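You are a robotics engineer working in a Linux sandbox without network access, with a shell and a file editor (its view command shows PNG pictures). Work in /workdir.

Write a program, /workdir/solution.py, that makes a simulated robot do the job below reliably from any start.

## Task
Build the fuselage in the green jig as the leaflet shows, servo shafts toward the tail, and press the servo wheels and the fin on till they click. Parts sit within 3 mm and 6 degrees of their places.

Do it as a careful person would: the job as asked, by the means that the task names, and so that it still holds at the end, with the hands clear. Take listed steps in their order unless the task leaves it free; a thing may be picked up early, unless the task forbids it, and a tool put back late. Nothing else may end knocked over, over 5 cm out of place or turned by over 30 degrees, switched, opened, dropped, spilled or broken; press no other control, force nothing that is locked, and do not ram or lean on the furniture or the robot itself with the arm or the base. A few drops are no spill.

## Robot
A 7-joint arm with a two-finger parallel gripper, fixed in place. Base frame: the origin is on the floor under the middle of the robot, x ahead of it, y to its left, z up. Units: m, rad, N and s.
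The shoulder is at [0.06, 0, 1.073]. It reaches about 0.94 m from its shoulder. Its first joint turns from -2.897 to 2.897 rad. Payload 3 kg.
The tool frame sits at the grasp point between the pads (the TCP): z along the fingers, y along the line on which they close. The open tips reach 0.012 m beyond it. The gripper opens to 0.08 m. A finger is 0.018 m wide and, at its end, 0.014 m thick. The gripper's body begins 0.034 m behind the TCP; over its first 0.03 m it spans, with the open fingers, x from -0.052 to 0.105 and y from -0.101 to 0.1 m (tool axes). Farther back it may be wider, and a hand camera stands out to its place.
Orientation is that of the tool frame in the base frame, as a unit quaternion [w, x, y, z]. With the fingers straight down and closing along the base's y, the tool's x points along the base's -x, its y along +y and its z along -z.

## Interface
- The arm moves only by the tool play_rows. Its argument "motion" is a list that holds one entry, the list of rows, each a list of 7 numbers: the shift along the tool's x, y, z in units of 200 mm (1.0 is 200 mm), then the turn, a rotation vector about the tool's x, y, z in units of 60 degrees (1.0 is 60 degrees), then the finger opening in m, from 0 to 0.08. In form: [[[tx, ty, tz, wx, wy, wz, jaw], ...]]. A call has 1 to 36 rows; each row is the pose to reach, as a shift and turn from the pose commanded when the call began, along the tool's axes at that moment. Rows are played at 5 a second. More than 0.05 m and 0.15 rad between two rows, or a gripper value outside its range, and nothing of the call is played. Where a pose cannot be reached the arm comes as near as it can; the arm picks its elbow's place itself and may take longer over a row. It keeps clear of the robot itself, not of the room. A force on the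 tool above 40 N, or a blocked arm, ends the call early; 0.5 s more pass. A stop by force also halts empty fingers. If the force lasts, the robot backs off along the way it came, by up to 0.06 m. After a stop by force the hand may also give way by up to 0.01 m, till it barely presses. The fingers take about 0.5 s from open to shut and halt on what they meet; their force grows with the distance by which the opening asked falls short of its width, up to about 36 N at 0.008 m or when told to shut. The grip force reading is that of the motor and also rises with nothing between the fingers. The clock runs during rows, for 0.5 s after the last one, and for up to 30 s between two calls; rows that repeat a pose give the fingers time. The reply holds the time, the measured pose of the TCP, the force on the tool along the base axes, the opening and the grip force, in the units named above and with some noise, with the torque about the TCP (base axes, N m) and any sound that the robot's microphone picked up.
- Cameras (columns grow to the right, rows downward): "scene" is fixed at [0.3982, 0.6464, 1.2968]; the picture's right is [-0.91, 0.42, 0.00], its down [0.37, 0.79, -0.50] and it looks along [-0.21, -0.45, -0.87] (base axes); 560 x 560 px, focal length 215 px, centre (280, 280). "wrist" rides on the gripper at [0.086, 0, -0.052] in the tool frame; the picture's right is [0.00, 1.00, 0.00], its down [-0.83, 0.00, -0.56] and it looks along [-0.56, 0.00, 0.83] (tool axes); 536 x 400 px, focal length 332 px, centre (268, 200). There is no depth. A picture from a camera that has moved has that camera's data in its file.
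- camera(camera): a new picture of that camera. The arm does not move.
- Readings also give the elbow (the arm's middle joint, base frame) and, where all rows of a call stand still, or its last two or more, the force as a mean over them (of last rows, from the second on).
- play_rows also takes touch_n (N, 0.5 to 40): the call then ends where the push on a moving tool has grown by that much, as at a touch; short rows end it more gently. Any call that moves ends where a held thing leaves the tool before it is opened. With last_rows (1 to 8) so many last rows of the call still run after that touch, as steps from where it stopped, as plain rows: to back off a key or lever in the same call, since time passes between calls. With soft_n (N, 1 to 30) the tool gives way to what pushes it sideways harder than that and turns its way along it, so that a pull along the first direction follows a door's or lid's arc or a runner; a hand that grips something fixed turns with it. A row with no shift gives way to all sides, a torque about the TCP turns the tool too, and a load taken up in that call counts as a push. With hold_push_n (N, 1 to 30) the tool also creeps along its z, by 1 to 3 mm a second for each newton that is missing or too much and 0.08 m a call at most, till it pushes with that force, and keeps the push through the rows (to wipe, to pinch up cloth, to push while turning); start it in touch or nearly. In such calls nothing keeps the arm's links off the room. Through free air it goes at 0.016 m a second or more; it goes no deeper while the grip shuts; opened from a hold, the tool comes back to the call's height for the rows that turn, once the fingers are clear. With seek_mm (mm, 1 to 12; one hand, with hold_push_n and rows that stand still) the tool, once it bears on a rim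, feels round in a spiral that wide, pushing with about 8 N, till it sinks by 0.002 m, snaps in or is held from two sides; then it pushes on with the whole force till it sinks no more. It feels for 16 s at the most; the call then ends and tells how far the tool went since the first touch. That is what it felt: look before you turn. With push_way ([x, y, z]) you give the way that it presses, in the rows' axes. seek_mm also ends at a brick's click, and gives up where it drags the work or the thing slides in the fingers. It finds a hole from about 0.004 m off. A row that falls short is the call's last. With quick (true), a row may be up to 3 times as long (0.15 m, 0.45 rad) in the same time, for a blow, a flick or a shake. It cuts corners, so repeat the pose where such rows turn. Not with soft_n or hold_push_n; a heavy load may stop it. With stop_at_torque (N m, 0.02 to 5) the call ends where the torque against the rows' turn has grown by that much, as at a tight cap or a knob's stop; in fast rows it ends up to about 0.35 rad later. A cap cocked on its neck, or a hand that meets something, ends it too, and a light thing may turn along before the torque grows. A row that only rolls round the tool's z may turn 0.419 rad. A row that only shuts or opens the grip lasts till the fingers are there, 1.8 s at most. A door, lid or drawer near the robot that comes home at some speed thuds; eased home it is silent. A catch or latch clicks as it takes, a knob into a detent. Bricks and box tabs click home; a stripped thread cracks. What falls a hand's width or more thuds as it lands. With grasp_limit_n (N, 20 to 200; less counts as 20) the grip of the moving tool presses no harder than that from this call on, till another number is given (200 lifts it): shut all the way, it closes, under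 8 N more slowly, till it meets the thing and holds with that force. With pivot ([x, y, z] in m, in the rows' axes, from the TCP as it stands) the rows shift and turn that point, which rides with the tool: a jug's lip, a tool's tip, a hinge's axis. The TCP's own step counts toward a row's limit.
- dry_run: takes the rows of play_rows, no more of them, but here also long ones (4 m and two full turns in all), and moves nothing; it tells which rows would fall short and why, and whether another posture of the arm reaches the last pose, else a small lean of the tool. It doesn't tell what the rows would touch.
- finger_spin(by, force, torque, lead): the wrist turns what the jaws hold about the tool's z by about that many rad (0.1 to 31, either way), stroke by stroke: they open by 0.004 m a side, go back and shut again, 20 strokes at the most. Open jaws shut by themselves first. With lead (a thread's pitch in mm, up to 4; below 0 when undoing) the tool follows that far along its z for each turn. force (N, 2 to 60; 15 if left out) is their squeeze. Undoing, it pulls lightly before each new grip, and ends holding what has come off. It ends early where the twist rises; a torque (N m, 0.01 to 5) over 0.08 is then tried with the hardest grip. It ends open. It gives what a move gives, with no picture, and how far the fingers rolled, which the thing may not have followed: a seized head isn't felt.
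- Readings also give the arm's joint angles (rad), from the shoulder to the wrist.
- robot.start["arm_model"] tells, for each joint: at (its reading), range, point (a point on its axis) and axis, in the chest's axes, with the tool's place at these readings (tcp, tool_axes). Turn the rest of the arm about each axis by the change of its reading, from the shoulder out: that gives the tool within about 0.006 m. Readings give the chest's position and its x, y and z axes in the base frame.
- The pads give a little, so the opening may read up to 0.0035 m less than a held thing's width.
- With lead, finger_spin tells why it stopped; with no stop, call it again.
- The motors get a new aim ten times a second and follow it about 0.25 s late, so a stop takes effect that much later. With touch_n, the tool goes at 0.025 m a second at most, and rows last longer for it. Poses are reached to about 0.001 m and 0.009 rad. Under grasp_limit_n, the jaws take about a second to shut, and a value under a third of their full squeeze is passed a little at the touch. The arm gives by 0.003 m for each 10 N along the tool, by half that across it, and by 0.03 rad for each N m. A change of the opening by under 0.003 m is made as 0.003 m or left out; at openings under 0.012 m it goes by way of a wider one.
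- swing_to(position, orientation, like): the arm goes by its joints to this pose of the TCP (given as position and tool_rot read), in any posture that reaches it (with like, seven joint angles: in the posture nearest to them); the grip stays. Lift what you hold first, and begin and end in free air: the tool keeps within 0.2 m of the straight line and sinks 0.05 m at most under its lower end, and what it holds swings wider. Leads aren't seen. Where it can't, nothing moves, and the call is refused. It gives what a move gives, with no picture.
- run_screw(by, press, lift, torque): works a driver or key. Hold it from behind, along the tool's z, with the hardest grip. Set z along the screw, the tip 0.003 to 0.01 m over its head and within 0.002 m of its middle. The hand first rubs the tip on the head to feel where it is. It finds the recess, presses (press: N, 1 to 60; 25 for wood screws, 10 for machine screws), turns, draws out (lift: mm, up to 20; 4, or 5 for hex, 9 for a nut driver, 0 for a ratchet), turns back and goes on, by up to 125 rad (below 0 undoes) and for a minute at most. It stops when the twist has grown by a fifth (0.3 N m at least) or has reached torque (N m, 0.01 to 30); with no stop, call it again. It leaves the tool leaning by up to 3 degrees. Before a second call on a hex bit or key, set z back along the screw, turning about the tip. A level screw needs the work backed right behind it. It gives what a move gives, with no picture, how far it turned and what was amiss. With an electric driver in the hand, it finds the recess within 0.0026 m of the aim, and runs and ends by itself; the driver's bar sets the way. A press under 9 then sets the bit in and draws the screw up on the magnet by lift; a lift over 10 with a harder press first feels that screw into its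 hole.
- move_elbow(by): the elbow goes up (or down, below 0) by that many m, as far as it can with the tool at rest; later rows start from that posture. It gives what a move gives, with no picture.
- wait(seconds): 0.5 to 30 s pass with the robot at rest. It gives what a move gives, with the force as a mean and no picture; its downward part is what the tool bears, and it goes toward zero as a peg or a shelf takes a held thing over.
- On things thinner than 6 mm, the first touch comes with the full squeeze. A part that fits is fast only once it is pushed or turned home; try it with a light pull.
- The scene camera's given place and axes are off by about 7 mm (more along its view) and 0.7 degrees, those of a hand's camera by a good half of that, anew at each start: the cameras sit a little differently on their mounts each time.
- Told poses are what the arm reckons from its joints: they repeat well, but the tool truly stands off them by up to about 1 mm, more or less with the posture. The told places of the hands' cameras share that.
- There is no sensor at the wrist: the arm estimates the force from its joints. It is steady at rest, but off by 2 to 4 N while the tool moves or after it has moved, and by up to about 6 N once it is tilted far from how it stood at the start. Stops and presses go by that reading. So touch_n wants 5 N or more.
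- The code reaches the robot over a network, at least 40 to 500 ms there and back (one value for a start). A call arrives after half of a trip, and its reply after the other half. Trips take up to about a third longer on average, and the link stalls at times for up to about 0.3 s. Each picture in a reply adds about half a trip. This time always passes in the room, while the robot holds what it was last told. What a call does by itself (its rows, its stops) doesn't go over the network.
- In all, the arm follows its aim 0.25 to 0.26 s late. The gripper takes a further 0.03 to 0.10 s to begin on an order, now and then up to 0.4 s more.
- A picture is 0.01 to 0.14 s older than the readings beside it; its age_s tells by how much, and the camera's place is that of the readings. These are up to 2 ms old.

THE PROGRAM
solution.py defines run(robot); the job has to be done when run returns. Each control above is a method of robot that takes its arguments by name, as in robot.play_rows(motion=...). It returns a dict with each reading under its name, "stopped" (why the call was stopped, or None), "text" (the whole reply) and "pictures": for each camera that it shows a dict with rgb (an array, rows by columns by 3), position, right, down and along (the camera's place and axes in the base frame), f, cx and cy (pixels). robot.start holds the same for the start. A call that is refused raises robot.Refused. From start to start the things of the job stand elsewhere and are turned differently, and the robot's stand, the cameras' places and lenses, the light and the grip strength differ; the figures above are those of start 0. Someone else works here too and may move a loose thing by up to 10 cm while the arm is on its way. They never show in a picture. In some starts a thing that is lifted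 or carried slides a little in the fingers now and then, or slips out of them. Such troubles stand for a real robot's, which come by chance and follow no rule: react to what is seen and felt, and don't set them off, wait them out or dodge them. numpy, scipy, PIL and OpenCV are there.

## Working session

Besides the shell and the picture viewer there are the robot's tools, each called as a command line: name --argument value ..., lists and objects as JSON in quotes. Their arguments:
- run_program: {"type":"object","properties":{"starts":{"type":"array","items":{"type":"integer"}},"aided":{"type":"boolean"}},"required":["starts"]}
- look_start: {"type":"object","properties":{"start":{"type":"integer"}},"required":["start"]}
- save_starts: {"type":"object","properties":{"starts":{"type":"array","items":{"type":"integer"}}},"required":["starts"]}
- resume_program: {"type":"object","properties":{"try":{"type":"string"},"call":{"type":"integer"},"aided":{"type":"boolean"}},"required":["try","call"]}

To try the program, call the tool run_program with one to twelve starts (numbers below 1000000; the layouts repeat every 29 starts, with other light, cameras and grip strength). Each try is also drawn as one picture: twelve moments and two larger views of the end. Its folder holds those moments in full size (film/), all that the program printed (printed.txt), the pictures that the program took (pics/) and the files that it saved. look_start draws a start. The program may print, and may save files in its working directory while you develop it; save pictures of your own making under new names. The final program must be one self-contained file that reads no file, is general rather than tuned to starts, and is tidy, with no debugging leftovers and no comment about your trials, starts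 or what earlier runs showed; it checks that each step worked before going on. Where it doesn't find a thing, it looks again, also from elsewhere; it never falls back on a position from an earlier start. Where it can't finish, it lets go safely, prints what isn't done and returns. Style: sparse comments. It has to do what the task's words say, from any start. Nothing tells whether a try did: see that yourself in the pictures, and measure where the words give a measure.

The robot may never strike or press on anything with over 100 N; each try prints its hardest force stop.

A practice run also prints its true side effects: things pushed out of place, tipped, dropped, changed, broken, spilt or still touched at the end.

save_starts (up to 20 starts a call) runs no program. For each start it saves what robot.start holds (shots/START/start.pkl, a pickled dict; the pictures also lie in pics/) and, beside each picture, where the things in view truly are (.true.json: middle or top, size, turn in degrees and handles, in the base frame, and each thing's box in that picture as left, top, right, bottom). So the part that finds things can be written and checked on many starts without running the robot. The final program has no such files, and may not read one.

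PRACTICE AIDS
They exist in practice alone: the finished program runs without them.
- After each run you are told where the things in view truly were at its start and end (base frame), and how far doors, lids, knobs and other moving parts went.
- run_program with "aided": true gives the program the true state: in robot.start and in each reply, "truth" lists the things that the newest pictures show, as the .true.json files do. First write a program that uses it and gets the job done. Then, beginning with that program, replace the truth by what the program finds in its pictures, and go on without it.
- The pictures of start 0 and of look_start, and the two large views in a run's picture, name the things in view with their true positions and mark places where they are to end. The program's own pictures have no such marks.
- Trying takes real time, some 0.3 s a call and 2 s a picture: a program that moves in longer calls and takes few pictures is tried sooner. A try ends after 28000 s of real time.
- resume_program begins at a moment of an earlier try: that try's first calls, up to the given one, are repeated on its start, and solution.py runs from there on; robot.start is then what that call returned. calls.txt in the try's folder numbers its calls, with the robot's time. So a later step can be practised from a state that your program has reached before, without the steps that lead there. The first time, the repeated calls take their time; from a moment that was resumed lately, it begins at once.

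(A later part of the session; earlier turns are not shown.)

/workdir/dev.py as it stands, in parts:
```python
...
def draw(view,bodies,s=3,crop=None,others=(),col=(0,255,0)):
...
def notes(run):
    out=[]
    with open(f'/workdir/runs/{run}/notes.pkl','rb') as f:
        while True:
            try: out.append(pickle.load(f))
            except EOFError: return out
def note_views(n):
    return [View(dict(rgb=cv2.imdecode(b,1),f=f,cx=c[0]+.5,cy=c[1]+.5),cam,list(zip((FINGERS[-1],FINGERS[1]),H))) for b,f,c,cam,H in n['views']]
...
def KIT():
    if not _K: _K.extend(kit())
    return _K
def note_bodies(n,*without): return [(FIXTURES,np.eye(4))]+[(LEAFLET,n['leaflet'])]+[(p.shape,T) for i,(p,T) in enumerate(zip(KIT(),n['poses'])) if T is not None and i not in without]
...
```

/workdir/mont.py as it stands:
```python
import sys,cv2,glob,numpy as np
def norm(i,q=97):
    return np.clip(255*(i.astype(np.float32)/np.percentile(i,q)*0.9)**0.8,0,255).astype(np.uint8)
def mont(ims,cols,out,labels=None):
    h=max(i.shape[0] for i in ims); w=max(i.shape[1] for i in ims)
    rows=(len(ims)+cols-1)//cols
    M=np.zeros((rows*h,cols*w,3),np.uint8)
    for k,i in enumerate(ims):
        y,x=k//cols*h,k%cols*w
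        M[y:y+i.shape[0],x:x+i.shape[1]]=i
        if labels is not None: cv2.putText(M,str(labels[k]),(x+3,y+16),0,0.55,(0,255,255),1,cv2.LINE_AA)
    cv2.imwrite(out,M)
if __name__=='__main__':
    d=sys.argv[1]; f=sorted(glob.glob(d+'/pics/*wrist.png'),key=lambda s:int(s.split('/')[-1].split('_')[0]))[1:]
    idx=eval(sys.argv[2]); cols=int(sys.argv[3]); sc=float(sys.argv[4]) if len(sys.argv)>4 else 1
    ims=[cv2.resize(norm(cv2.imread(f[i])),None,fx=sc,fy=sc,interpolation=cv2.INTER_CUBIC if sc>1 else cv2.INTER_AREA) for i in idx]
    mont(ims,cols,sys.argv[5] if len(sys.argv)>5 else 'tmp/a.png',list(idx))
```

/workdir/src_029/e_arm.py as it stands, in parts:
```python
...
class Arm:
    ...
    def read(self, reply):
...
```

```bash
cd /workdir; cat src/g_bench.py src/z_dev.py
```

```text
# ---------------------------------------------------------------- moving and looking

# target x and y, distance, azimuth from the robot's side, tilt
SURVEY = [(235, 0, 430, 0, 10), (0, -110, 340, -35, 25), (-40, 110, 380, 20, 15), (200, 150, 380, -20, 25),
          (230, -120, 330, 50, 8), (450, -100, 330, -55, 35), (600, -110, 330, 10, 5), (600, 120, 360, -25, 30),
          (430, 190, 380, 10, 20), (520, 0, 330, 60, 35), (150, 0, 330, 0, 45)]
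REVIEW = [(70, 0, 240, -40, 35), (135, 0, 250, 0, 0), (200, 0, 230, 0, 35), (220, 0, 230, 60, 20), (440, 0, 250, -30, 35), (235, 0, 430, 0, 10)]
LEAFLET_GROUND = np.array([(x, y, min(270, (y - 170) * 1.8)) for x in range(-120, 500, 6) for y in range(170, 430, 6)])


def camera_toward(target, distance, azimuth, tilt):
    axes = turn(EZ, azimuth) @ turn(EY, tilt) @ pose(axes=np.array([-EY, -EX, -EZ]).T)
    return pose(target) @ axes @ shift(z=-distance)


def paths(start, goal, yaw, count=40):
    """Ways from one pose to another, straight and bowed, that turn about the vertical by roughly the yaw."""
    spin = math.atan2(goal[1, 1], goal[0, 1]) - math.atan2(start[1, 1], start[0, 1])
    spin += 2 * math.pi * round((yaw - spin) / (2 * math.pi))
    tilt = rotvec(start[:3, :3].T @ rotation(-spin * EZ) @ goal[:3, :3])
    s = np.linspace(0, 1, count)[:, None]
    bows = [np.zeros(3), *(size * turn(EZ, a)[:3, 0] for size in (60, 140) for a in range(0, 360, 60))]
    for bow, (first, last) in itertools.product(bows, ((0, 1), (0, 0.55), (0.45, 1))):
        share = np.clip((s - first) / (last - first), 0, 1)
        path = np.tile(np.eye(4), (count, 1, 1))
        path[:, :3, :3] = (Rotation.from_rotvec(share * spin * EZ).as_matrix() @ start[:3, :3]
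                           @ Rotation.from_rotvec(share * tilt).as_matrix())
        path[:, :3, 3] = start[:3, 3] + s * (goal - start)[:3, 3] + np.sin(math.pi * s) * bow
        yield path


class Bench:
    """What is known of the table, and the hand's moves over it, in the jig's frame."""

    def __init__(self, robot):
        self.arm = Arm(robot)
        self.parts = kit()
        pictures = robot.start['pictures']
        self.mount = inv(self.arm.pose) @ camera_pose(pictures['wrist'])
        self.jig, _ = spot_jig([View(p, camera_pose(p)) for p in pictures.values()])
        self.drift = np.eye(4)
        self.leaflet = None
        self.failures, self.setbacks = [], 0
        self.held = self.hold = self.grasped = self.held_width = self.taken = None

    @property
    def tool(self):
        return self.drift @ inv(self.jig) @ self.arm.pose

    def told(self, T):
        """A pose as the arm has to be given it."""
        return self.jig @ inv(self.drift) @ T

    def known(self, *without):
        return [p for p in self.parts if p.pose is not None and p is not self.held and p not in without]

    def loose_bodies(self, *without):
        return [(LEAFLET, self.leaflet)] * (self.leaflet is not None) + [(p.shape, p.pose) for p in self.known(*without)]

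    def bodies(self, *without):
        return [(FIXTURES, np.eye(4)), *self.loose_bodies(*without)]

    def room(self, *without, built=0):
        """The room as it is, or as it will be once so many parts are in their places."""
        due = [p for p in self.parts[:built] if not p.placed]
        clouds = [apply(T, shape.cloud) for shape, T in self.bodies(*without, *due)] + [p.cloud(p.goal) for p in due]
        return Room(clouds + [LEAFLET_GROUND] * (self.leaflet is None))

    def limbs_free(self, q):
        return off_walls(apply(inv(self.told(np.eye(4))), self.arm.kinematics.limbs(q)), LIMB_RADIUS)

    def solve(self, tools):
        q, strain = self.arm.kinematics.solve(self.told(tools))
        return q, np.where(self.limbs_free(q), strain, np.inf)

    def effort(self, tools):
        """How hard the arm finds each pose and the air above it. Poses like ones that have failed cost more."""
        q, effort = self.solve(tools)
        tight = np.isfinite(effort) & ((q[:, 3] > 2.6) | (effort > 0.6))
        if tight.any():
            effort[tight] = np.maximum(effort[tight], self.solve(shift(z=100) @ tools[tight])[1])
        for failed in self.failures:
            offset = np.abs(tools - failed)
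            effort += 1.5 * ((offset[:, :3, 3].max(1) < 15) & (offset[:, :3, :3].max((1, 2)) < 0.3))
        return effort

    def outline(self):
        """Points on the hand and on what it holds, in the tool's frame."""
        held = [self.held.cloud(self.hold)[::4]] if self.held else []
        return np.vstack([PALM.cloud[::2], finger_points(self.arm.width)[::6], *held])

    def glide(self, goal, touch=10, pace=40):
        """A straight move that ends at a touch. Tells whether it got there."""
        done = self.arm.follow([self.told(goal)], pace, touch_n=touch)
        self.mind_grip()
        return done

    def mind_grip(self):
        if self.held and self.arm.width < max(self.held_width - 3, 0.5):
            part, self.held = self.held, None
            part.pose = self.tool @ self.hold
            part.pose[2, 3] -= max(self.room(part).gap([part.pose], part.shape.cloud, 0)[0], 0)
            raise Trouble(f'the {part.name} slipped out of the fingers')

    def rise(self, height):
        if height > 0 and not self.glide(shift(z=height) @ self.tool, 20):
            raise Trouble(f'the hand is caught: {self.arm.stopped}')

    def travel(self, goal):
        """Goes to a pose through free air, by way of the table's middle if there is no nearer way."""
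        if self.held and self.skim(goal) or self.cross(goal):
            return
        for T in (self.tool, goal):
            self.cross(pose((235, -20, 260), T[:3, :3]))
            if self.cross(goal):
                return
        raise Trouble('no free way for the arm')

    def skim(self, goal):
        """Carries the held part low, so that it has not far to fall. Tells whether there was such a way."""
        room, load = self.room(), self.held.cloud(self.hold)[::5]
        points, change = self.outline(), self.solve(goal[None])[0][0] - self.arm.joints
        ways = []
        for path in paths(self.tool, goal, change[0] - change[6]):
            steps = np.linalg.norm(np.diff(place_all(path, load[::40]), axis=0), axis=2).max(1)
            spans = np.abs(np.subtract.outer(*[np.r_[0, steps.cumsum()]] * 2))
            need = np.maximum(22 - room.gap(path, load, 12), 14 - room.gap(path, PALM.cloud[::2], 15))
            need = np.maximum(need, 14 - room.gap(path, finger_points(self.arm.width)[::6], 12))
            ends = path[[0, -1], 2, 3]
            path[:, 2, 3] = (path[:, 2, 3] + need - np.maximum(spans - 8, 0)).max(1)
            path[:, 2, 3] = np.maximum(path[:, 2, 3], (ends - spans[:, [0, -1]]).max(1))
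            middles = place_all(path, load.mean(0)[None])[:, 0]
            brink = np.maximum(90 - np.minimum(middles[:, :2] - TABLE.low[:2], TABLE.high[:2] - middles[:, :2]).min(1), 0)
            if off_walls(place_all(path, points), 8).all():
                ways.append((steps @ (40 + middles[1:, 2] + 2 * brink[1:]), path))
        for _, path in sorted(ways, key=lambda way: way[0])[:12]:
            q, strain = self.solve(path)
            path = self.told(np.array([*path, goal]))
            if np.isfinite(strain).all() and np.abs(np.diff(q, axis=0)).max() < 0.5 and self.arm.reaches(path):
                path = dev_drop(self, path)  # dev
                done = self.arm.follow(path, touch_n=15)
                self.mind_grip()
                if not done:
                    raise Trouble(f'the {self.held.name} met something on its way')
                return True
        log('no low way')  # dev
        return False

    def cross(self, goal):
        """Goes up, across by the joints, and down. Tells whether there was such a way."""
        room, points, kinematics = self.room(), self.outline(), self.arm.kinematics
        lifts = np.r_[0, 12, 24, 36:400:24]

        def above(T):
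            poses = np.array([shift(z=h) @ T for h in lifts])
            q, strain = self.solve(poses)
            return poses, q, np.flatnonzero(room.clear(poses, points) & np.isfinite(strain))

        def free(q0, q1):
            steps = np.linspace(q0, q1, 2 + int(np.abs(q1 - q0).max() / 0.03))
            tools = inv(self.told(np.eye(4))) @ kinematics.forward(steps[1:])[0]
            return room.clear(tools, points).all() and self.limbs_free(steps[len(steps) // 8:]).all()

        ends, q_ends, good_ends = above(goal)
        for rises in range(4):
            _, q_starts, good_starts = above(self.tool)
            q_starts[0] = self.arm.joints
            pairs = sorted(itertools.product({0, *good_starts}, good_ends), key=lambda pair: (rises and pair[0] > 0, sum(pair)))
            up, down = next(((i, j) for i, j in pairs if free(q_starts[i], q_ends[j])), (None, None))
            if not up:
                break
            self.rise(lifts[up] + 4 * (rises + 1))
        if up == 0:
            self.swing(self.told(ends[down]), q_ends[down])
            if down and not self.glide(goal):
                raise Trouble(f'something is in the way: {self.arm.stopped}')
        return up == 0

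    def swing(self, goal, joints, most=1.0):
        """Swings in short stretches, since a long one strays from the straight way of the joints."""
        steps = np.linspace(self.arm.joints, joints, 2 + int(np.abs(joints - self.arm.joints).max() / most))[1:]
        for T, q in zip([*self.arm.kinematics.forward(steps)[0][:-1], goal], steps):
            try:
                self.arm.swing(T, q)
            except self.arm.robot.Refused as refusal:
                log('refused', refusal)  # dev
                if most < 0.3:
                    raise Trouble('the arm cannot get there') from refusal
                self.swing(T, q, most / 2)
            self.mind_grip()
            if self.arm.stopped:
                raise Trouble(f'the swing was stopped: {self.arm.stopped}')

    def aim_camera(self, marks, distance, azimuth, tilt, *without):
        """Brings the camera to a clear view of some points, about as asked. Returns the azimuth taken."""
        target = (marks.min(0) + marks.max(0)) / 2
        toward = apply(inv(self.jig), self.arm.kinematics.point[0]) - target
        home = math.atan2(toward[1], toward[0]) / DEG
        changes = np.array(list(itertools.product((0, 40, 100), range(-105, 106, 15), (-20, -10, 0, 10, 25))))
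        cameras = np.array([camera_toward(target, *(change + (distance, home + azimuth, tilt))) for change in changes])
        tools = cameras @ inv(self.mount)
        cost = (np.abs(changes) @ (1 / 100, 1 / 70, 1 / 25) + 3 * self.room(*without).hidden(marks, cameras[:, :3, 3])
                + self.effort(tools))
        cost[~self.room().clear(shift(z=-1) @ tools, self.outline())] = np.inf
        if not np.isfinite(cost.min()):
            raise NoView('no place to look from')
        self.travel(tools[cost.argmin()])
        return azimuth + changes[cost.argmin(), 1]

    def fingers(self):
        return [(FINGERS[sign], inv(self.mount) @ shift(y=sign * self.arm.width / 2)) for sign in (-1, 1)]

    def shoot(self):
        self.arm.rest()
        return self.arm.pose, self.arm.picture()

    def register(self, tool, picture):
        """The view, with its camera set right by the fixtures that it shows."""
        camera = inv(self.jig) @ tool @ self.mount
        view = View(picture, camera, self.fingers())
        held = [(self.held.shape, camera @ inv(self.mount) @ self.hold)] if self.held else []
        fit = Fit(FIXTURES, np.eye(4), [view], self.loose_bodies() + held, camera_prior(camera, 0.35, 0.06), (4, 2.5))
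        hand = inv(self.jig) @ tool
        self.drift = inv(fit.pose) if fit.score > 0.45 and apart(hand, fit.pose @ hand)[0] < 1.2 else np.eye(4)
        view.camera = self.drift @ camera
        log('drift', difference(camera, view.camera), fit.score, fit.samples)  # dev
        return view

    def look(self):
        return self.register(*self.shoot())

    def clues(self, views, *without):
        return [Clues(view, self.loose_bodies(*without)) for view in views]

    def tour(self, stations, turned=0):
        shots = []
        for x, y, distance, azimuth, tilt in stations:
            try:
                self.aim_camera(np.array([[x, y, 25.0]]), distance - 20, azimuth + turned, tilt)
                shots.append(self.shoot())
            except Trouble as trouble:
                log('tour', trouble)  # dev
                continue
        return shots

    def views(self, stations, turned=0):
        return [self.register(*shot) for shot in self.tour(stations, turned)]

    def find_jig(self):
        """Finds the jig and the camera's true seat, and returns views of the whole table."""
        self.arm.set_jaw(80)
        self.rise(330 - self.tool[2, 3])
        for turned in (0, 40, -40):
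            shots = self.tour(SURVEY[:1], turned)
            views = [View(picture, camera_pose(picture)) for _, picture in shots]
            self.jig, _ = spot_jig([View(p, camera_pose(p)) for p in [self.arm.picture('scene')] * bool(turned)] + views)
            shots += self.tour(SURVEY[1:], turned)
            jig, mount, score = calibrate(shots, self.jig, self.mount, self.fingers())
            log('calibrated', score, difference(self.mount, mount))  # dev
            if score > 0.4:
                self.jig, self.mount = jig, mount
                return [self.register(*shot) for shot in shots]
        raise Trouble('the jig was not found')

    def take_stock(self, views):
        """Finds the leaflet and every part that is not in its place yet."""
        self.leaflet = spot_leaflet(views)
        clues = self.clues(views, *[p for p in self.parts if not p.placed])
        wanted = sorted([p for p in self.parts if not p.placed], key=lambda p: SEARCH_ORDER.index(p.name))
        last_seen = [p.home if p.pose is None else p.pose for p in wanted]
        for part in wanted:
            part.pose = None
        for part, hint in zip(wanted, last_seen):
            if self.find(part, clues, hint).found:
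                for clue in clues:
                    clue.add([(part.shape, part.pose)])

    def find(self, part, clues, hint=None, sure=0.7):
        """Looks for a part where it is expected, then all over the views. Returns the best sighting."""
        others, room, best = self.bodies(part), self.room(part), None
        if hint is not None:
            best = settle(part.shape, [hint], clues, others, room)
        if best is None or best.quality < sure:
            best = search(part.shape, clues, others, room, [] if best is None else [best.pose])
        log('find', part.name, best.pose, best.edges, best.colours, best.quality, len(clues))  # dev
        if best.found:
            part.pose = part.tidy(best.pose)
            if part.labelled and label_upright(part.shape, part.pose, [c.view for c in clues], others) < -0.12 * part.pose[2, 2]:
                part.pose = part.tidy(part.pose @ turn(EY, 180))
            part.prior = adjoint(inv(best.pose) @ part.pose).T @ best.prior @ adjoint(inv(best.pose) @ part.pose)
        return best

    def near_views(self, part, guess, variant):
        views, azimuth = [], (-35, -75, 45, 5, 85)[variant % 5]
        for tilt in (35, 22):
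            try:
                azimuth = self.aim_camera(part.marks(guess), 160 + 0.35 * part.size, azimuth, tilt, part)
            except NoView:
                break
            azimuth += 70 if azimuth < 0 else -70
            views.append(self.look())
        return views

    def inspect(self, part):
        """Measures a part from two near views, which it returns. Looks ever farther afield if it is gone."""
        guess, clues, misses = part.pose, [], 0
        x, y = (235, 0) if guess is None else apply(guess, part.shape.middle)[:2]
        for effort in range(9):
            views = [] if guess is None else self.near_views(part, guess, effort + self.setbacks)
            if views:
                clues += self.clues(views, part)
                seen = self.find(part, clues[-len(views):], guess, 0.7 if part.size > 70 else np.inf)
                note('inspect', self, views, part, seen.pose)  # dev
                moved = np.linalg.norm(apply(seen.pose, part.shape.middle) - apply(guess, part.shape.middle))
                if seen.found and moved < 25:
                    return views
                if seen.found:
                    guess = seen.pose
                    continue
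            misses += 1
            if misses % 3 == 0 or not clues:
                views = self.views(SURVEY, 10 * misses * (-1) ** misses)
                self.take_stock(views)
                clues, guess = self.clues([c.view for c in clues] + views, part), part.pose
                note('stock', self, views, part, guess)  # dev
            elif misses == 1:
                views = self.views([(x, y, 300, azimuth, 20) for azimuth in (-70, 0, 70)])
                clues += self.clues(views, part)
            if misses % 3 or guess is None:
                guess = self.find(part, clues).pose
                note('wide', self, views * (misses == 1), part, guess)  # dev
        raise Trouble(f'the {part.name} was not found')
import os, pickle, time, glob, traceback
_ST = {'robot': None, 'pics': 0, 't0': time.time(), 'on': False}
import warnings; warnings.simplefilter('ignore')
def _fmt(a):
    if isinstance(a, np.ndarray) and a.shape == (4, 4):
        return '(%.1f %.1f %.1f|%.1f %.1f %.1f)' % (*a[:3, 3], *Rotation.from_matrix(a[:3, :3]).as_euler('ZYX', degrees=True))
    if isinstance(a, np.ndarray) and a.shape == (6,):
        return '[%.1f %.1f %.1f|%.1f %.1f %.1f]' % (*a[:3], *a[3:] / DEG)
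    if isinstance(a, np.ndarray): return str(a.round(1).tolist())
    if isinstance(a, (float, np.floating)): return '%.2f' % a
    if isinstance(a, tuple): return '(' + ' '.join(map(_fmt, a)) + ')'
    return str(a).replace('\n', ' / ')
def log(*a):
    if _ST['on']:
        with open('log.txt', 'a') as f: f.write('%d %s\n' % (_ST['robot'].calls, ' '.join(map(_fmt, a))))
def note(label, bench, views, part, at=None):
    if not _ST['on']: return
    rec = dict(label=label, call=_ST['robot'].calls, part=bench.parts.index(part), leaflet=bench.leaflet, mount=bench.mount, jig=bench.jig,
               poses=[p.pose if p is not part or at is None else at for p in bench.parts], hold=bench.hold if bench.held else None, grasped=getattr(bench, 'grasped', None), tool=bench.tool,
               views=[(cv2.imencode('.png', v.rgb)[1], v.f, v.centre, v.camera, [T for s, T in v.hand]) for v in views])
    with open('notes.pkl', 'ab') as f: pickle.dump(rec, f)
class _Spy:
    def __init__(s, robot): s.r, s.calls, s.start, s.Refused, s.clock, s.truth = robot, 0, robot.start, robot.Refused, 0, None
    def __getattr__(s, name):
        def call(**k):
            s.calls += 1
            r = getattr(s.r, name)(**k); s.clock = r.get('clock', s.clock)
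            if r.get('truth') is not None:
                s.truth = r['truth']
                with open('truth.pkl', 'ab') as f: pickle.dump((s.calls, r['truth']), f)
            why = (r.get('stopped') or '').split(':', 1)[-1].split(';')[0].strip()
            why = 'TOUCH' if 'as much as was asked' in why else why[:70]
            if why or r.get('heard'): log('!!', name, why, r.get('heard') or '')
            return r
        return call
def checkpoint(b, part):
    b.arm.rest()
    r = _ST['robot']
    log('=====', b.parts.index(part), part.name, 'clock', r.clock, 'cpu', time.process_time(), 'real', time.time() - _ST['t0'])
    st = dict(calls=r.calls, clock=r.clock, pos=b.arm.pose, kin=dict(b.arm.kinematics.__dict__), jaw=b.arm.jaw,
              bench={k: getattr(b, k) for k in ('mount', 'jig', 'drift', 'leaflet')}, parts=[(p.pose, p.placed) for p in b.parts], clicked=[p.clicked for p in b.parts])
    pickle.dump(st, open('state%04d.pkl' % r.calls, 'wb'))
    _ST['n'] = _ST.get('n', 0) + 1
    if not os.path.exists('/workdir/DROP') and _ST['n'] > 42 or time.time() - _ST['t0'] > 6000: log('GIVE UP'); raise _Stop
    if os.path.exists('/workdir/STOP') and eval(open('/workdir/STOP').read(), dict(i=b.parts.index(part), c=r.calls)): raise _Stop
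_RNG = np.random.default_rng(os.getpid())
def dev_drop(b, path):
    if not os.path.exists('/workdir/DROP') or not _ST['on']: return path
    i = b.parts.index(b.held); n = _ST.setdefault('drops', {}).get(i, 0)
    if _RNG.random() >= eval(open('/workdir/DROP').read(), dict(i=i, n=n)): return path
    _ST['drops'][i] = n + 1
    k = int(_RNG.random() * (len(path) - 1)) + 1
    high = np.flatnonzero(path[:, 2, 3] > b.told(b.taken.target @ inv(b.hold))[2, 3] + _RNG.uniform(40, 70))
    if len(high) and _RNG.random() < 0.6: k = high[0] + 1
    b.arm.follow(path[:k], touch_n=15); b.mind_grip()
    log('DROP', b.held.name, b.tool @ b.hold, 'from', b.held.cloud(b.tool @ b.hold)[:, 2].min())
    b.arm.set_jaw(b.arm.width + 5); b.arm.rest(); b.arm.set_jaw(0); b.mind_grip()
    return path[k:]
class _Stop(BaseException): pass
def restore(robot):
    spy = _ST['robot'] = _Spy(robot); _ST['on'] = True
    if robot.start.get('clock', 0) < 1: return Builder(spy)
    for f in sorted(glob.glob('/workdir/runs/*/state*.pkl'))[::-1]:
        st = pickle.load(open(f, 'rb'))
        if abs(st['clock'] - robot.start['clock']) < 1.0 and np.abs(st['pos'][:3, 3] - np.array(robot.start['position']) * 1000).max() < 0.35: break
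    else: raise RuntimeError('no state')
    b = Builder.__new__(Builder); b.arm = Arm.__new__(Arm); b.arm.robot = spy; spy.calls = st['calls']
    b.arm.kinematics = Kinematics.__new__(Kinematics); b.arm.kinematics.__dict__.update(st['kin']); b.arm.snaps = 0; b.arm.read(robot.start); b.arm.jaw = st['jaw']; b.arm.aim = b.arm.pose
    b.__dict__.update(st['bench']); b.parts = kit(); b.held = b.hold = None; b.failures, b.setbacks = [], 0
    for p, (T, placed) in zip(b.parts, st['parts']): p.pose, p.placed = T, placed
    for p, c in zip(b.parts, st.get('clicked', [p.placed for p in b.parts])): p.clicked = c
    return b
def dev_build(b):
    if b.leaflet is None: b.take_stock(b.find_jig())
    if os.path.exists('/workdir/DROP'):
        try:
            for part in b.parts:
                b.setbacks = 0
                if any(not p.placed for p in b.parts if p.name in part.rests_on) and part.name != 'side': continue
                for _ in range(9):
                    if part.placed or b.setbacks > 3: break
                    checkpoint(b, part); b.attempt(b.advance, part)
                if not part.placed: log('FAILED', part.name)
        except _Stop: pass
        log('RESULT', [p.name for p in b.parts if not p.placed]); return True
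    try: m = b.build(); log('RESULT', [p.name for p in m]); print('RESULT', [p.name for p in m])
    except _Stop: pass
    return True
```

```bash
cd /workdir; cat src/e_arm.py src/b_models.py
```

```text
# ---------------------------------------------------------------- the arm

class Trouble(Exception):
    """A step did not work; the caller looks again and retries."""


class NoView(Trouble):
    """The camera cannot be brought to see something."""


class Kinematics:
    """The arm's joints, for choosing poses that it reaches with ease."""

    def __init__(self, start):
        model = start['arm_model']
        chest = pose(np.array(start['chest position']) * 1000, np.array(start['chest axes']).T)
        self.rest = np.array(model['at'])
        self.limits = np.array(model['range']).T
        self.point = apply(chest, np.array(model['point']) * 1000)
        self.axis = unit(np.array(model['axis']) @ chest[:3, :3].T)
        self.tool = chest @ pose(np.array(model['tcp']) * 1000, np.array(model['tool_axes']).T)

    def chain(self, q):
        """Tool poses, joint axes and points on them, for rows of joint angles."""
        R, p = np.tile(np.eye(3), (len(q), 1, 1)), np.zeros((len(q), 3))
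        axes, points = [], []
        for axis, point, angle in zip(self.axis, self.point, (q - self.rest).T):
            axes.append(R @ axis)
            points.append(R @ point + p)
            R = R @ Rotation.from_rotvec(angle[:, None] * axis).as_matrix()
            p = points[-1] - R @ point
        T = np.tile(np.eye(4), (len(q), 1, 1))
        T[:, :3, :3], T[:, :3, 3] = R @ self.tool[:3, :3], R @ self.tool[:3, 3] + p
        return T, np.stack(axes, 1), np.stack(points, 1)

    def forward(self, q):
        """Tool poses and Jacobians (m, rad)."""
        T, axes, points = self.chain(q)
        levers = T[:, None, :3, 3] - points
        return T, np.concatenate([np.cross(axes, levers / 1000), axes], 2).transpose(0, 2, 1)

    def limbs(self, q):
        """The middles of four balls that cover the elbow and the forearm's end."""
        _, axes, points = self.chain(q)
        return points[:, [3, 3, 5, 5]] + axes[:, [3, 3, 5, 5]] * np.array([-55, 55, 0, 70])[:, None]

    def solve(self, goals):
        """Elbow-up joint angles for each pose, and how strained they are (inf: out of reach)."""
        goals = np.array(goals)
        wrist = goals[:, :3, 3] - 200 * goals[:, :3, 2] - self.point[0]
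        q = np.tile([0, 0.3, 0, 1.9, 0, 0.9, 0], (len(goals), 1))
        q[:, 0] = np.arctan2(wrist[:, 1], wrist[:, 0])
        middle = self.limits[:, 6].mean()
        roll = q[:, 0] - np.arctan2(-goals[:, 0, 1], goals[:, 1, 1])
        q[:, 6] = (roll - middle + math.pi) % (2 * math.pi) - math.pi + middle
        for step in range(24):
            T, J = self.forward(q)
            twist = Rotation.from_matrix(goals[:, :3, :3] @ T[:, :3, :3].transpose(0, 2, 1)).as_rotvec()
            error = np.c_[(goals[:, :3, 3] - T[:, :3, 3]) / 1000, twist]
            inverse = J.transpose(0, 2, 1) @ np.linalg.inv(J @ J.transpose(0, 2, 1) + 3e-4 * np.eye(6))
            ease = -q * np.array([0, 0, 0.5, 0, 0.15, 0, 0]) * (step < 18)
            change = ease + (inverse @ (error[..., None] - J @ ease[..., None]))[..., 0]
            q += change / np.maximum(1, np.abs(change).max(1, keepdims=True) / 0.5)
            q[:, 3] = np.maximum(q[:, 3], 0.55)
        room = np.minimum(q - self.limits[0], self.limits[1] - q).min(1)
        strain = (4 * np.maximum(0.3 - room, 0) + 2 * np.maximum(1.0 - q[:, 3], 0) + 5 * np.maximum(q[:, 3] - 2.8, 0)
                  + 2 * np.maximum(0.3 - q[:, 5], 0) + np.maximum(np.abs(q[:, 4]) - 0.7, 0))
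        reached = (np.abs(error[:, :3]).max(1) < 0.001) & (np.abs(twist).max(1) < 0.004) & (room > 0.05)
        return q, np.where(reached & (np.abs(q[:, 2]) < 0.7) & (np.abs(q[:, 4]) < 1.5), strain, np.inf)


class Arm:
    """The robot's controls, in mm and with poses in the base frame."""

    def __init__(self, robot):
        self.robot = robot
        self.kinematics = Kinematics(robot.start)
        self.snaps = 0
        self.read(robot.start)
        self.aim, self.jaw = self.pose, min(self.width, 80.0)

    def read(self, reply):
        w, x, y, z = reply['tool_rot']
        self.pose = pose(np.array(reply['position']) * 1000, Rotation.from_quat([x, y, z, w]).as_matrix())
        self.joints = np.array(reply['joint angles'])
        self.force = np.array(reply['wrist_force'])
        self.width = reply['width'] * 1000
        self.stopped = reply['stopped']
        self.snaps += any(word in str(reply.get('heard')) for word in ('snap', 'click'))

    def rows(self, poses):
        steps = [difference(self.aim, T) for T in poses]
        for before, step in zip(steps, steps[1:]):
            if np.linalg.norm(step[3:] - before[3:]) > math.pi:
                step[3:] -= 2 * math.pi * unit(step[3:])
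        return [[*map(float, s[:3] / 200), *map(float, s[3:] / (60 * DEG)), self.jaw / 1000] for s in steps]

    def play(self, poses, **options):
        self.read(self.robot.play_rows(motion=[self.rows(poses)], **options))
        self.follow_aim(self.pose if 'hold_push_n' in options else poses[-1])

    def follow_aim(self, aim):
        """Rows count from the commanded pose, about which the arm comes to rest with some play."""
        lost = self.stopped or (np.array(apart(aim, self.pose)) > (1.4, 0.6)).any()
        self.aim = self.pose if lost else nudged(aim, 0.15 * difference(aim, self.pose))

    def reaches(self, poses):
        picks = np.unique(np.linspace(0, len(poses) - 1, 30).round().astype(int))
        try:
            return 'would fall short' not in self.robot.dry_run(motion=[self.rows([poses[i] for i in picks])])['text']
        except self.robot.Refused:
            return False

    def follow(self, path, pace=40, **options):
        """Moves through the poses, with up to pace mm a row. Tells whether nothing stopped it."""
        path = list(path)
        while path:
            rows, here = [], self.aim
            while path and len(rows) < 34 and apart(self.aim, here)[1] < 140:
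                step = difference(here, path[0])
                n = math.ceil(max(np.linalg.norm(step[:3]) / pace, np.linalg.norm(step[3:]) / min(0.13, pace / 200), 1e-6))
                here = nudged(here, step / n)
                rows.append(here)
                if n == 1:
                    path.pop(0)
            self.play(rows + rows[-1:] * (not options), **options)
            if self.stopped:
                return False
        return True

    def set_jaw(self, mm, **options):
        self.jaw = float(np.clip(mm, 0, 80))
        self.play([self.aim] * 3, **options)

    def rest(self, seconds=0.5):
        self.read(self.robot.wait(seconds=seconds))

    def swing(self, goal, joints):
        x, y, z, w = map(float, Rotation.from_matrix(goal[:3, :3]).as_quat())
        self.read(self.robot.swing_to(position=list(map(float, goal[:3, 3] / 1000)), orientation=[w, x, y, z],
                                      like=list(map(float, joints))))
        self.follow_aim(goal)

    def picture(self, camera='wrist'):
        return self.robot.camera(camera=camera)['pictures'][camera]


def camera_pose(picture):
    axes = np.array([picture['right'], picture['down'], picture['along']]).T
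    return pose(np.array(picture['position']) * 1000, Rotation.from_matrix(axes).as_matrix())


# ---------------------------------------------------------------- the hand

DOWN = pose(axes=np.diag([1.0, -1.0, -1.0]))
TIP = 12.0
CRUISE = 75
LIMB_RADIUS = 70


def finger(sign):
    pad = rect(0, 14, -9, 10.5)
    shank = [(9, -9), (14, -9), (26, -25), (26, -37), (13, -37), (13, -20)]
    return Shape([Prism('hand', 'x', -9.5, 9.5, np.multiply(pad, (sign, 1))),
                  Prism('hand', 'x', -10.5, 10.5, np.multiply(shank, (sign, 1)))], 8)


FINGERS = {sign: finger(sign) for sign in (-1, 1)}
PALM = Shape([box('hand', -24, 24, -102, 102, -70, -35), box('hand', -33, 33, -103, 103, -105, -70),
              box('hand', -52.5, -24, -19, 19, -75, -44.5),
              Prism('hand', 'y', -17, 17, [(24, -57), (78, -57), (96, -47.5), (110, -67), (110, -100), (24, -100)]),
              post('hand', 0, 0, 55, -140, -105, 10), post('hand', 0, 0, 95, -260, -140, 12)], 9)
FINGER_SKIN = Shape([box('hand', -9, 9, 0, 14, -9, TIP), box('hand', -10, 10, 6, 20, -17, -9),
                     box('hand', -10.5, 10.5, 10, 26, -35, -17)], 3).cloud
PALM_HULL = np.vstack([PALM.corners, PALM.cloud[::25]])


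def finger_points(jaw):
    one = FINGER_SKIN + (0, jaw / 2, 0)
    return np.vstack([one, one * (1, -1, 1)])


def off_walls(points, margin):
    """Per set of points: whether it keeps this far from the two walls and from the workbench beside the table."""
    x, y, z = np.moveaxis(points, -1, 0)
    by_bench = (x > WORKBENCH_EDGE - margin) & (z < WORKBENCH_TOP + margin)
    return ((x > TABLE.low[0] + margin) & (y < TABLE.high[1] - margin) & ~by_bench).all(-1)


class Room:
    """Heights of things on the table, for keeping the hand clear of them."""

    def __init__(self, clouds):
        points = np.vstack(clouds)
        self.corner = np.floor(points[:, :2].min(0)) - 40
        self.cells = (points[:, :2].max(0) + 40 - self.corner).astype(int)
        heights = np.zeros(self.cells, np.float32)
        np.maximum.at(heights, self.index(points), points[:, 2].astype(np.float32))
        self.widened = {0: heights}

    def index(self, points):
        cell = np.clip((points[..., :2] - self.corner + 0.5).astype(int), 0, self.cells - 1)
        return cell[..., 0], cell[..., 1]

    def height(self, points, margin):
        if margin not in self.widened:
            self.widened[margin] = cv2.dilate(self.widened[0], np.ones((2 * margin + 1,) * 2, np.uint8))
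        return self.widened[margin][self.index(points)]

    def gap(self, poses, points, margin, floor=0):
        """Per pose: how far the points stay above all that is within the margin of them."""
        gaps = [np.zeros(0)]
        for k in range(0, len(poses), 500):
            placed = place_all(poses[k:k + 500], points)
            gaps.append((placed[..., 2] - np.maximum(self.height(placed, margin), floor)).min(1))
        return np.concatenate(gaps)

    def clear(self, poses, points):
        """Per pose: whether the points are in free air, where the arm may move fast."""
        return (self.gap(poses, points, 15, CRUISE) > 12) & off_walls(place_all(poses, points), 8)

    def hidden(self, points, eyes):
        """Per eye: the share of its points that lie behind something."""
        shares = np.zeros((len(eyes), points.shape[-2]), bool)
        for part_way in np.linspace(0.04, 0.8, 70):
            sight = points + part_way * (eyes[:, None] - points)
            shares |= sight[..., 2] < self.height(sight, 2)
        return shares.mean(1)


# ---------------------------------------------------------------- the kit

SLOTS = (0, 90, 180, 270)
DOWEL_HOLES = (-28, 28)


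def jig():
    slots = [rect(x - 2.9, x + 2.9, -20, 20) for x in SLOTS]
    return [Prism('green', 'z', 0, 16, rect(-30, 500, -52, 52), slots),
            *[box('floor', x + 4, x + 86, -28.5, 28.5, 16, 19) for x in SLOTS[:3]],
            Prism('black', 'z', 19, 28, rect(7, 83, -18, 18), [rect(13.2, 76.8, -11.8, 11.8)]),
            Prism('black', 'z', 19, 28, rect(115, 155, -15, 15), [rect(121.2, 148.8, -8.8, 8.8)]),
            Prism('green', 'x', 402, 418, mirrored([(20, 16), (20, 47), (7.4, 47), (5.4, 44), (5.4, 38)])),
            box('green', 453, 477, -12, 12, 16, 38, 0.8)]


def racks():
    def block(*size):
        return box('rack', *size, 0.8)

    def cradle(x0, x1, y, wide, gap, top, floor):
        outline = mirrored([(wide, 4), (wide, top), (gap, top), (gap, floor)])
        return Prism('rack', 'x', x0, x1, np.add(outline, (y, 0)))

    solids = [block(-65, 370, 87, 123, 0, 4), block(380, 440, -135, -65, 0, 4), block(535, 665, -185, 150, 0, 4)]
    for x in (-15, 97, 209, 321):
        solids += [block(x - 38, x + 38, 95, 103.1, 4, 14), block(x - 38, x + 38, 106.9, 115, 4, 14)]
    for x in (35, 205):
        solids += [block(x - 8, x + 8, -215, -78, 0, 4), cradle(x - 8, x + 8, -98, 14, 6, 26, 20)]
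        solids += [cradle(x - 8, x + 8, y, 13, 2, 20, 6) for y in (-198, -153)]
    solids += [cradle(x, x + 8, y, 11, 3.4, 20, 16) for x in (380, 432) for y in (-120, -80)]
    solids += [block(x - 4, x + 4, -220, -150, 0, 12) for x in (365, 455)]
    solids += [block(x - 3, x + 3, -10, 50, 4, 14) for x in (582, 618)]
    for x in (570, 632):
        solids += [Prism('rack', 'z', 4, 12, rect(x - 17, x + 17, -173.5, -150.5),
                         [rect(x - 12.2, x + 12.2, -168.7, -155.3)]),
                   post('rack', x, -112, 6, 4, 12, 16), post('rack', x, -112, 1.6, 12, 16, 8)]
    return solids


def former(height, paint='wood', cut=(), holes=()):
    half = [(18, 0), (18, 12), (39, 12), (39, 37), (34.5, 37), (32.8, 33), (32.8, 24), (29.2, 24),
            (29.2, height - 5), (26.7, height), *cut]
    return [Prism(paint, 'x', -1.5, 1.5, mirrored(half), holes)]


def formers():
    return [former(55, 'ply', holes=[circle(0, 40, 7)]), former(75, holes=[octagon(-19, 19, 29, 64, 5)]),
            former(75, cut=[(20, 75), (20, 51), (16, 47), (7.5, 47), (5.3, 43), (5.3, 34)]),
            former(49, cut=[(7.5, 49), (5.3, 45), (5.3, 34)])]


def battery():
    return [box('yellow', -31, 31, -11, 11, -16, 16, 2.5)]


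def receiver():
    return [box('grey', -13, 13, -8, 8, -21, 21, 1.8)]


def side():
    bottom = [(x + u, v) for x in (-135, -45, 45, 135)
              for u, v in ((-3.3, 0), (-1.8, 4), (-1.8, 12), (1.8, 12), (1.8, 4), (3.3, 0))]
    top = [(146, 0), (146, 36), (130, 50), (102.3, 50), (100.3, 47), (100.3, 43), (79.7, 43), (79.7, 47),
           (77.7, 50), (62, 50), (50, 66), (-41, 66), (-51, 45), (-146, 45), (-146, 0)]
    holes = [octagon(-28, 28, 14, 40, 8), octagon(62, 118, 12, 32, 7), *[circle(x, 56, 3.5, 10) for x in DOWEL_HOLES]]
    return [Prism('wood', 'y', -1.5, 1.5, bottom + top, holes)]


def boom():
    return [box('black', -163, 163, -5, 5, -5, 5, 0.5), box('floor', 109, 161, -12, 12, 5, 8),
            *[box('ply', x, x + 5, -9.5, 9.5, -8, 9) for x in (-67, -58)],
            *[post('white', x, 0, 2.5, 8, 20.5, 14) for x in (120, 150)]]


def servo_plate():
    outline = mirrored([(10, -36.5), (10, -28.7), (26, -28.7), (26, 28.7), (10, 28.7), (10, 36.5)])
    return [Prism('ply', 'z', -1.5, 1.5, outline, [rect(-11.9, 11.9, y - 6.4, y + 6.4) for y in (-17, 17)])]


def servo():
    return [box('blue', -11.4, 11.4, -5.9, 5.9, -16, 8, 0.7), box('blue', -16, -11.4, -5.9, 5.9, 0, 2, 0.3),
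            box('blue', 11.4, 16, -5.9, 5.9, 0, 2, 0.3), post('blue', 5.5, 0, 5.6, 8, 12, 16),
            post('white', 5.5, 0, 2.2, 12, 15.4, 14)]


def wheel():
    return [Prism('white', 'z', 5.5, 9, circle(0, 0, 10.55, 28), faint_foot=True), post('white', 0, 0, 4.2, 0, 5.5, 14)]


def dowel():
    tips = [Prism('dowel', 'y', *sorted((sign * a, sign * b)), circle(0, 0, radius, 8), radius=0.3)
            for sign in (-1, 1) for a, b, radius in ((45.5, 48, 2.6), (48, 50, 1.9))]
    return [Prism('dowel', 'y', -45.5, 45.5, circle(0, 0, 2.95, 24)), *tips]


def hatch():
    canopy = [(-32, 3), (35.3, 3), (35.3, 22.7), (4, 22.7), (-16.5, 16.5), (-32, 5.3)]
    return [box('red', -42.5, 42.5, -32.5, 32.5, 0, 3, 0.4), Prism('navy', 'y', -17.4, 17.4, canopy, radius=3),
            box('floor', -36, 36, -28, 28, -5, 0)]


def tailplane():
    half = [(-29, 12), (-8, 86), (20, 86), (29, 80)]
    outline = half + [(x, -y) for x, y in reversed(half)]
    return [Prism('red', 'z', -2, 2, outline, [circle(x, 0, 2.9, 14) for x in (-15, 15)])]


def fin():
    return [Prism('white', 'z', 0, 11, octagon(-24, 24, -7, 7, 3)),
            Prism('red', 'y', -2, 2, [(-23.2, 11), (29.5, 11), (31.5, 76.5), (25.8, 82), (8.2, 82)])]


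FIXTURES = Shape(jig() + racks(), 2.5)
TABLE = Shape([box('table', -212, 697, -255, 455, -20, 0)], 40)
LEAFLET = Shape([box('paper', -210, 210, 0, 3, 3, 300)], 6)
LEAFLET_LEAN = turn(EX, -29)
WORKBENCH_EDGE, WORKBENCH_TOP = 772, 132
```

```bash
cd /workdir; cat show.py; cat tmp/t9.py; cat hist.py; ls runs | tail -14
```

```text
"""show.py run 'python filter on n (c=call, l=label, p=part index)' [cols] [scale] [crop] [all]"""
exec(open('/workdir/dev.py').read())
a=sys.argv; ims=[];lab=[]
cols=int(a[3]) if len(a)>3 else 4; s=float(a[4]) if len(a)>4 else 1.5; cr=int(a[5]) if len(a)>5 else 400; mode=a[6] if len(a)>6 else ''
for run in a[1].split(','):
  for n in notes(run):
    if not eval(a[2],dict(c=n['call'],l=n['label'],p=n['part'])): continue
    i=n['part']; b=[(KIT()[i].shape,n['poses'][i])] if n['poses'][i] is not None else []
    for v in note_views(n):
        if mode=='all': im=draw(v,note_bodies(n),s,None)
        elif mode=='raw': im=draw(v,b,s,cr or None,note_bodies(n,i),None)
        else: im=draw(v,b,s,cr or None,note_bodies(n,i))
        ims.append(im); lab.append('%s %d %s'%(run.split('start')[-1],n['call'],n['label']))
mont(ims,cols,'/workdir/tmp/a.png',lab); print(len(ims))
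exec(open('/workdir/dev.py').read())
def offline(f):
    st=pickle.load(open(f,'rb'))
    b=Builder.__new__(Builder); b.arm=Arm.__new__(Arm); b.arm.kinematics=Kinematics.__new__(Kinematics); b.arm.kinematics.__dict__.update(st['kin'])
    b.arm.pose=st['pos']; b.arm.width=80; b.arm.snaps=0; b.__dict__.update(st['bench']); b.parts=kit(); b.held=b.hold=None; b.failures,b.setbacks=[],0
    for p,(T,placed) in zip(b.parts,st['parts']): p.pose,p.placed=(None if T is None else p.tidy(T)),placed
    return b
if __name__=='__main__':
  for f in sys.argv[1:]:
    b=offline(f)
    for p in b.parts:
        if p.placed: continue
        t=time.time(); bl=b.in_the_way(p); pl=Planner(b,p).direct()
        msg='%s %s'%(p.name,[x.name for x in bl])
        if pl: msg+=' %s w%.0f %s %.2f'%(ypr(pl.grip.tool),pl.grip.width,np.round(pl.openings),pl.cost)
        else:
            pl=Planner(b,p).staging(); msg+=' final %d holds %d STAGE %s'%(len(Planner(b,p).final_grips()),len(Planner(b,p).holds(p.grips)),pl and (ypr(pl.target),ypr(pl.grip.tool),round(pl.cost,2)))
        print(msg,'%.1fs'%(time.time()-t)); p.pose=p.goal; p.placed=True
"""hist.py run 'regex of names' [from] [to]: changes of the aided truth in J"""
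import re
exec(open('/workdir/dev.py').read())
np.set_printoptions(suppress=True)
run=sys.argv[1]; T=truths(run); a=int(sys.argv[3]) if len(sys.argv)>3 else 0; b=int(sys.argv[4]) if len(sys.argv)>4 else 99999
s=int(run.split('start')[1])%29
Jt=true_jig(things(s))
seen=[]
for c in sorted(T):
    for t in T[c]:
        if 'yaw' not in t or not re.search(sys.argv[2],t['name']): continue
        p=apply(inv(Jt),np.array(t['centre'])*1000); yaw=(t['yaw']-heading(Jt)+180)%360-180
        old=[x for x in seen if x[0]==t['name'] and np.linalg.norm(x[1]-p)<15]
        if old and np.linalg.norm(old[0][1]-p)<0.9 and abs(old[0][2]-t['tilt'])<1.5: continue
        seen=[x for x in seen if not any(x is o for o in old)]+[(t['name'],p,t['tilt'])]
        if a<=c<=b: print(c,t['name'],p.round(1),'tilt',t['tilt'],'yaw %.0f'%yaw)
029_start122
030_start65
031_start123
031_start124
031_start125
031_start126
031_start127
031_start128
031_start129
031_start130
031_start131
031_start132
031_start133
031_start134
```

```bash
cd /workdir; for s in 124 125 126 128 129 131 133 134; do echo == $s; grep -E "DROP servo wheel|FAILED|find servo wheel" runs/031_start$s/log.txt | grep -E "wheel" | awk '/DROP/{print; d=1; next} /FAILED/{print prev; print} {prev=$0}' | cut -c1-130; done
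```

```text
== 124
770 DROP servo wheel (326.4 -40.9 57.6|-0.0 0.1 -0.0) from 57.59
836 DROP servo wheel (322.3 -37.3 65.4|-20.1 0.9 4.0) from 65.11
870 find servo wheel (312.6 -20.3 18.7|-17.4 21.6 -38.6) 0.72 0.94 1.09 2
871 FAILED servo wheel
== 125
635 DROP servo wheel (409.4 -56.6 52.4|-21.1 0.1 -0.3) from 52.41
688 find servo wheel (404.9 -65.5 4.4|1.4 0.1 -51.3) 0.57 0.13 0.62 2
688 FAILED servo wheel
709 DROP servo wheel (250.3 -22.8 95.9|0.3 -0.2 -0.0) from 95.90
== 126
805 find servo wheel (567.2 -76.5 -1.1|-5.3 1.3 0.6) 0.79 0.88 1.00 2
805 FAILED servo wheel
826 DROP servo wheel (347.6 -50.7 38.5|-125.2 0.0 0.0) from 38.50
== 128
647 DROP servo wheel (311.6 -29.3 66.7|0.1 -0.0 -0.2) from 66.67
715 DROP servo wheel (318.1 -43.4 70.4|0.6 -0.0 16.7) from 69.21
753 find servo wheel (329.4 -3.8 11.0|132.8 -0.4 -0.7) 0.73 0.84 0.93 2
753 FAILED servo wheel
== 129
811 DROP servo wheel (293.8 -13.6 76.9|0.0 -0.2 0.1) from 76.89
847 find servo wheel (297.4 -24.2 11.5|3.2 -3.0 -2.1) 0.62 0.87 0.84 2
847 FAILED servo wheel
868 DROP servo wheel (267.2 -29.8 88.5|0.3 -0.0 0.1) from 88.48
1157 find servo wheel (327.0 -29.7 10.7|142.3 54.9 -131.9) 0.55 0.56 0.07 32
1158 FAILED servo wheel
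== 131
599 DROP servo wheel (403.3 -56.1 49.6|8.8 0.0 -0.2) from 49.59
634 find servo wheel (409.7 -62.7 -0.0|19.6 -0.0 0.0) 0.45 0.24 0.51 2
634 FAILED servo wheel
654 DROP servo wheel (388.8 -73.8 45.8|-0.8 0.2 0.1) from 45.77
== 133
736 DROP servo wheel (355.7 -37.3 54.9|-162.0 -0.4 10.8) from 54.17
797 find servo wheel (376.8 -65.4 13.3|17.6 16.6 -116.2) 0.44 0.30 0.55 2
797 FAILED servo wheel
818 DROP servo wheel (324.3 -45.1 58.7|0.3 -0.1 0.1) from 58.67
== 134
727 DROP servo wheel (408.6 -57.5 52.0|-93.8 0.2 0.0) from 52.00
760 find servo wheel (406.3 -59.7 2.9|-133.9 16.5 -13.0) 0.78 0.37 0.93 2
760 FAILED servo wheel
782 DROP servo wheel (299.6 -44.0 77.4|0.2 -0.1 -0.0) from 77.41
```

```bash
cd /workdir; cat > tmp/lastw.py <<'E'
import sys,subprocess
exec(open('/workdir/dev.py').read())
ims=[];lab=[]
for spec in sys.argv[2:]:
    s,p,c=spec.split(':'); run='%s_start%s'%(sys.argv[1],s)
    ns=[n for n in notes(run) if n['part']==int(p) and n['call']<=int(c) and n['label']=='inspect']
    n=ns[-1]; i=n['part']; b=[(KIT()[i].shape,n['poses'][i])]
    for v in note_views(n)[:2]:
        ims.append(draw(v,b,1.0,260,note_bodies(n,i))); lab.append('%s %d'%(s,n['call']))
mont(ims,6,'/workdir/tmp/a.png',lab)
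E
python3 tmp/lastw.py 031 124:13:871 125:12:688 126:12:805 128:13:753 129:12:847 129:13:1158 131:12:634 133:12:797 134:12:760
```

```text
(no output)
```

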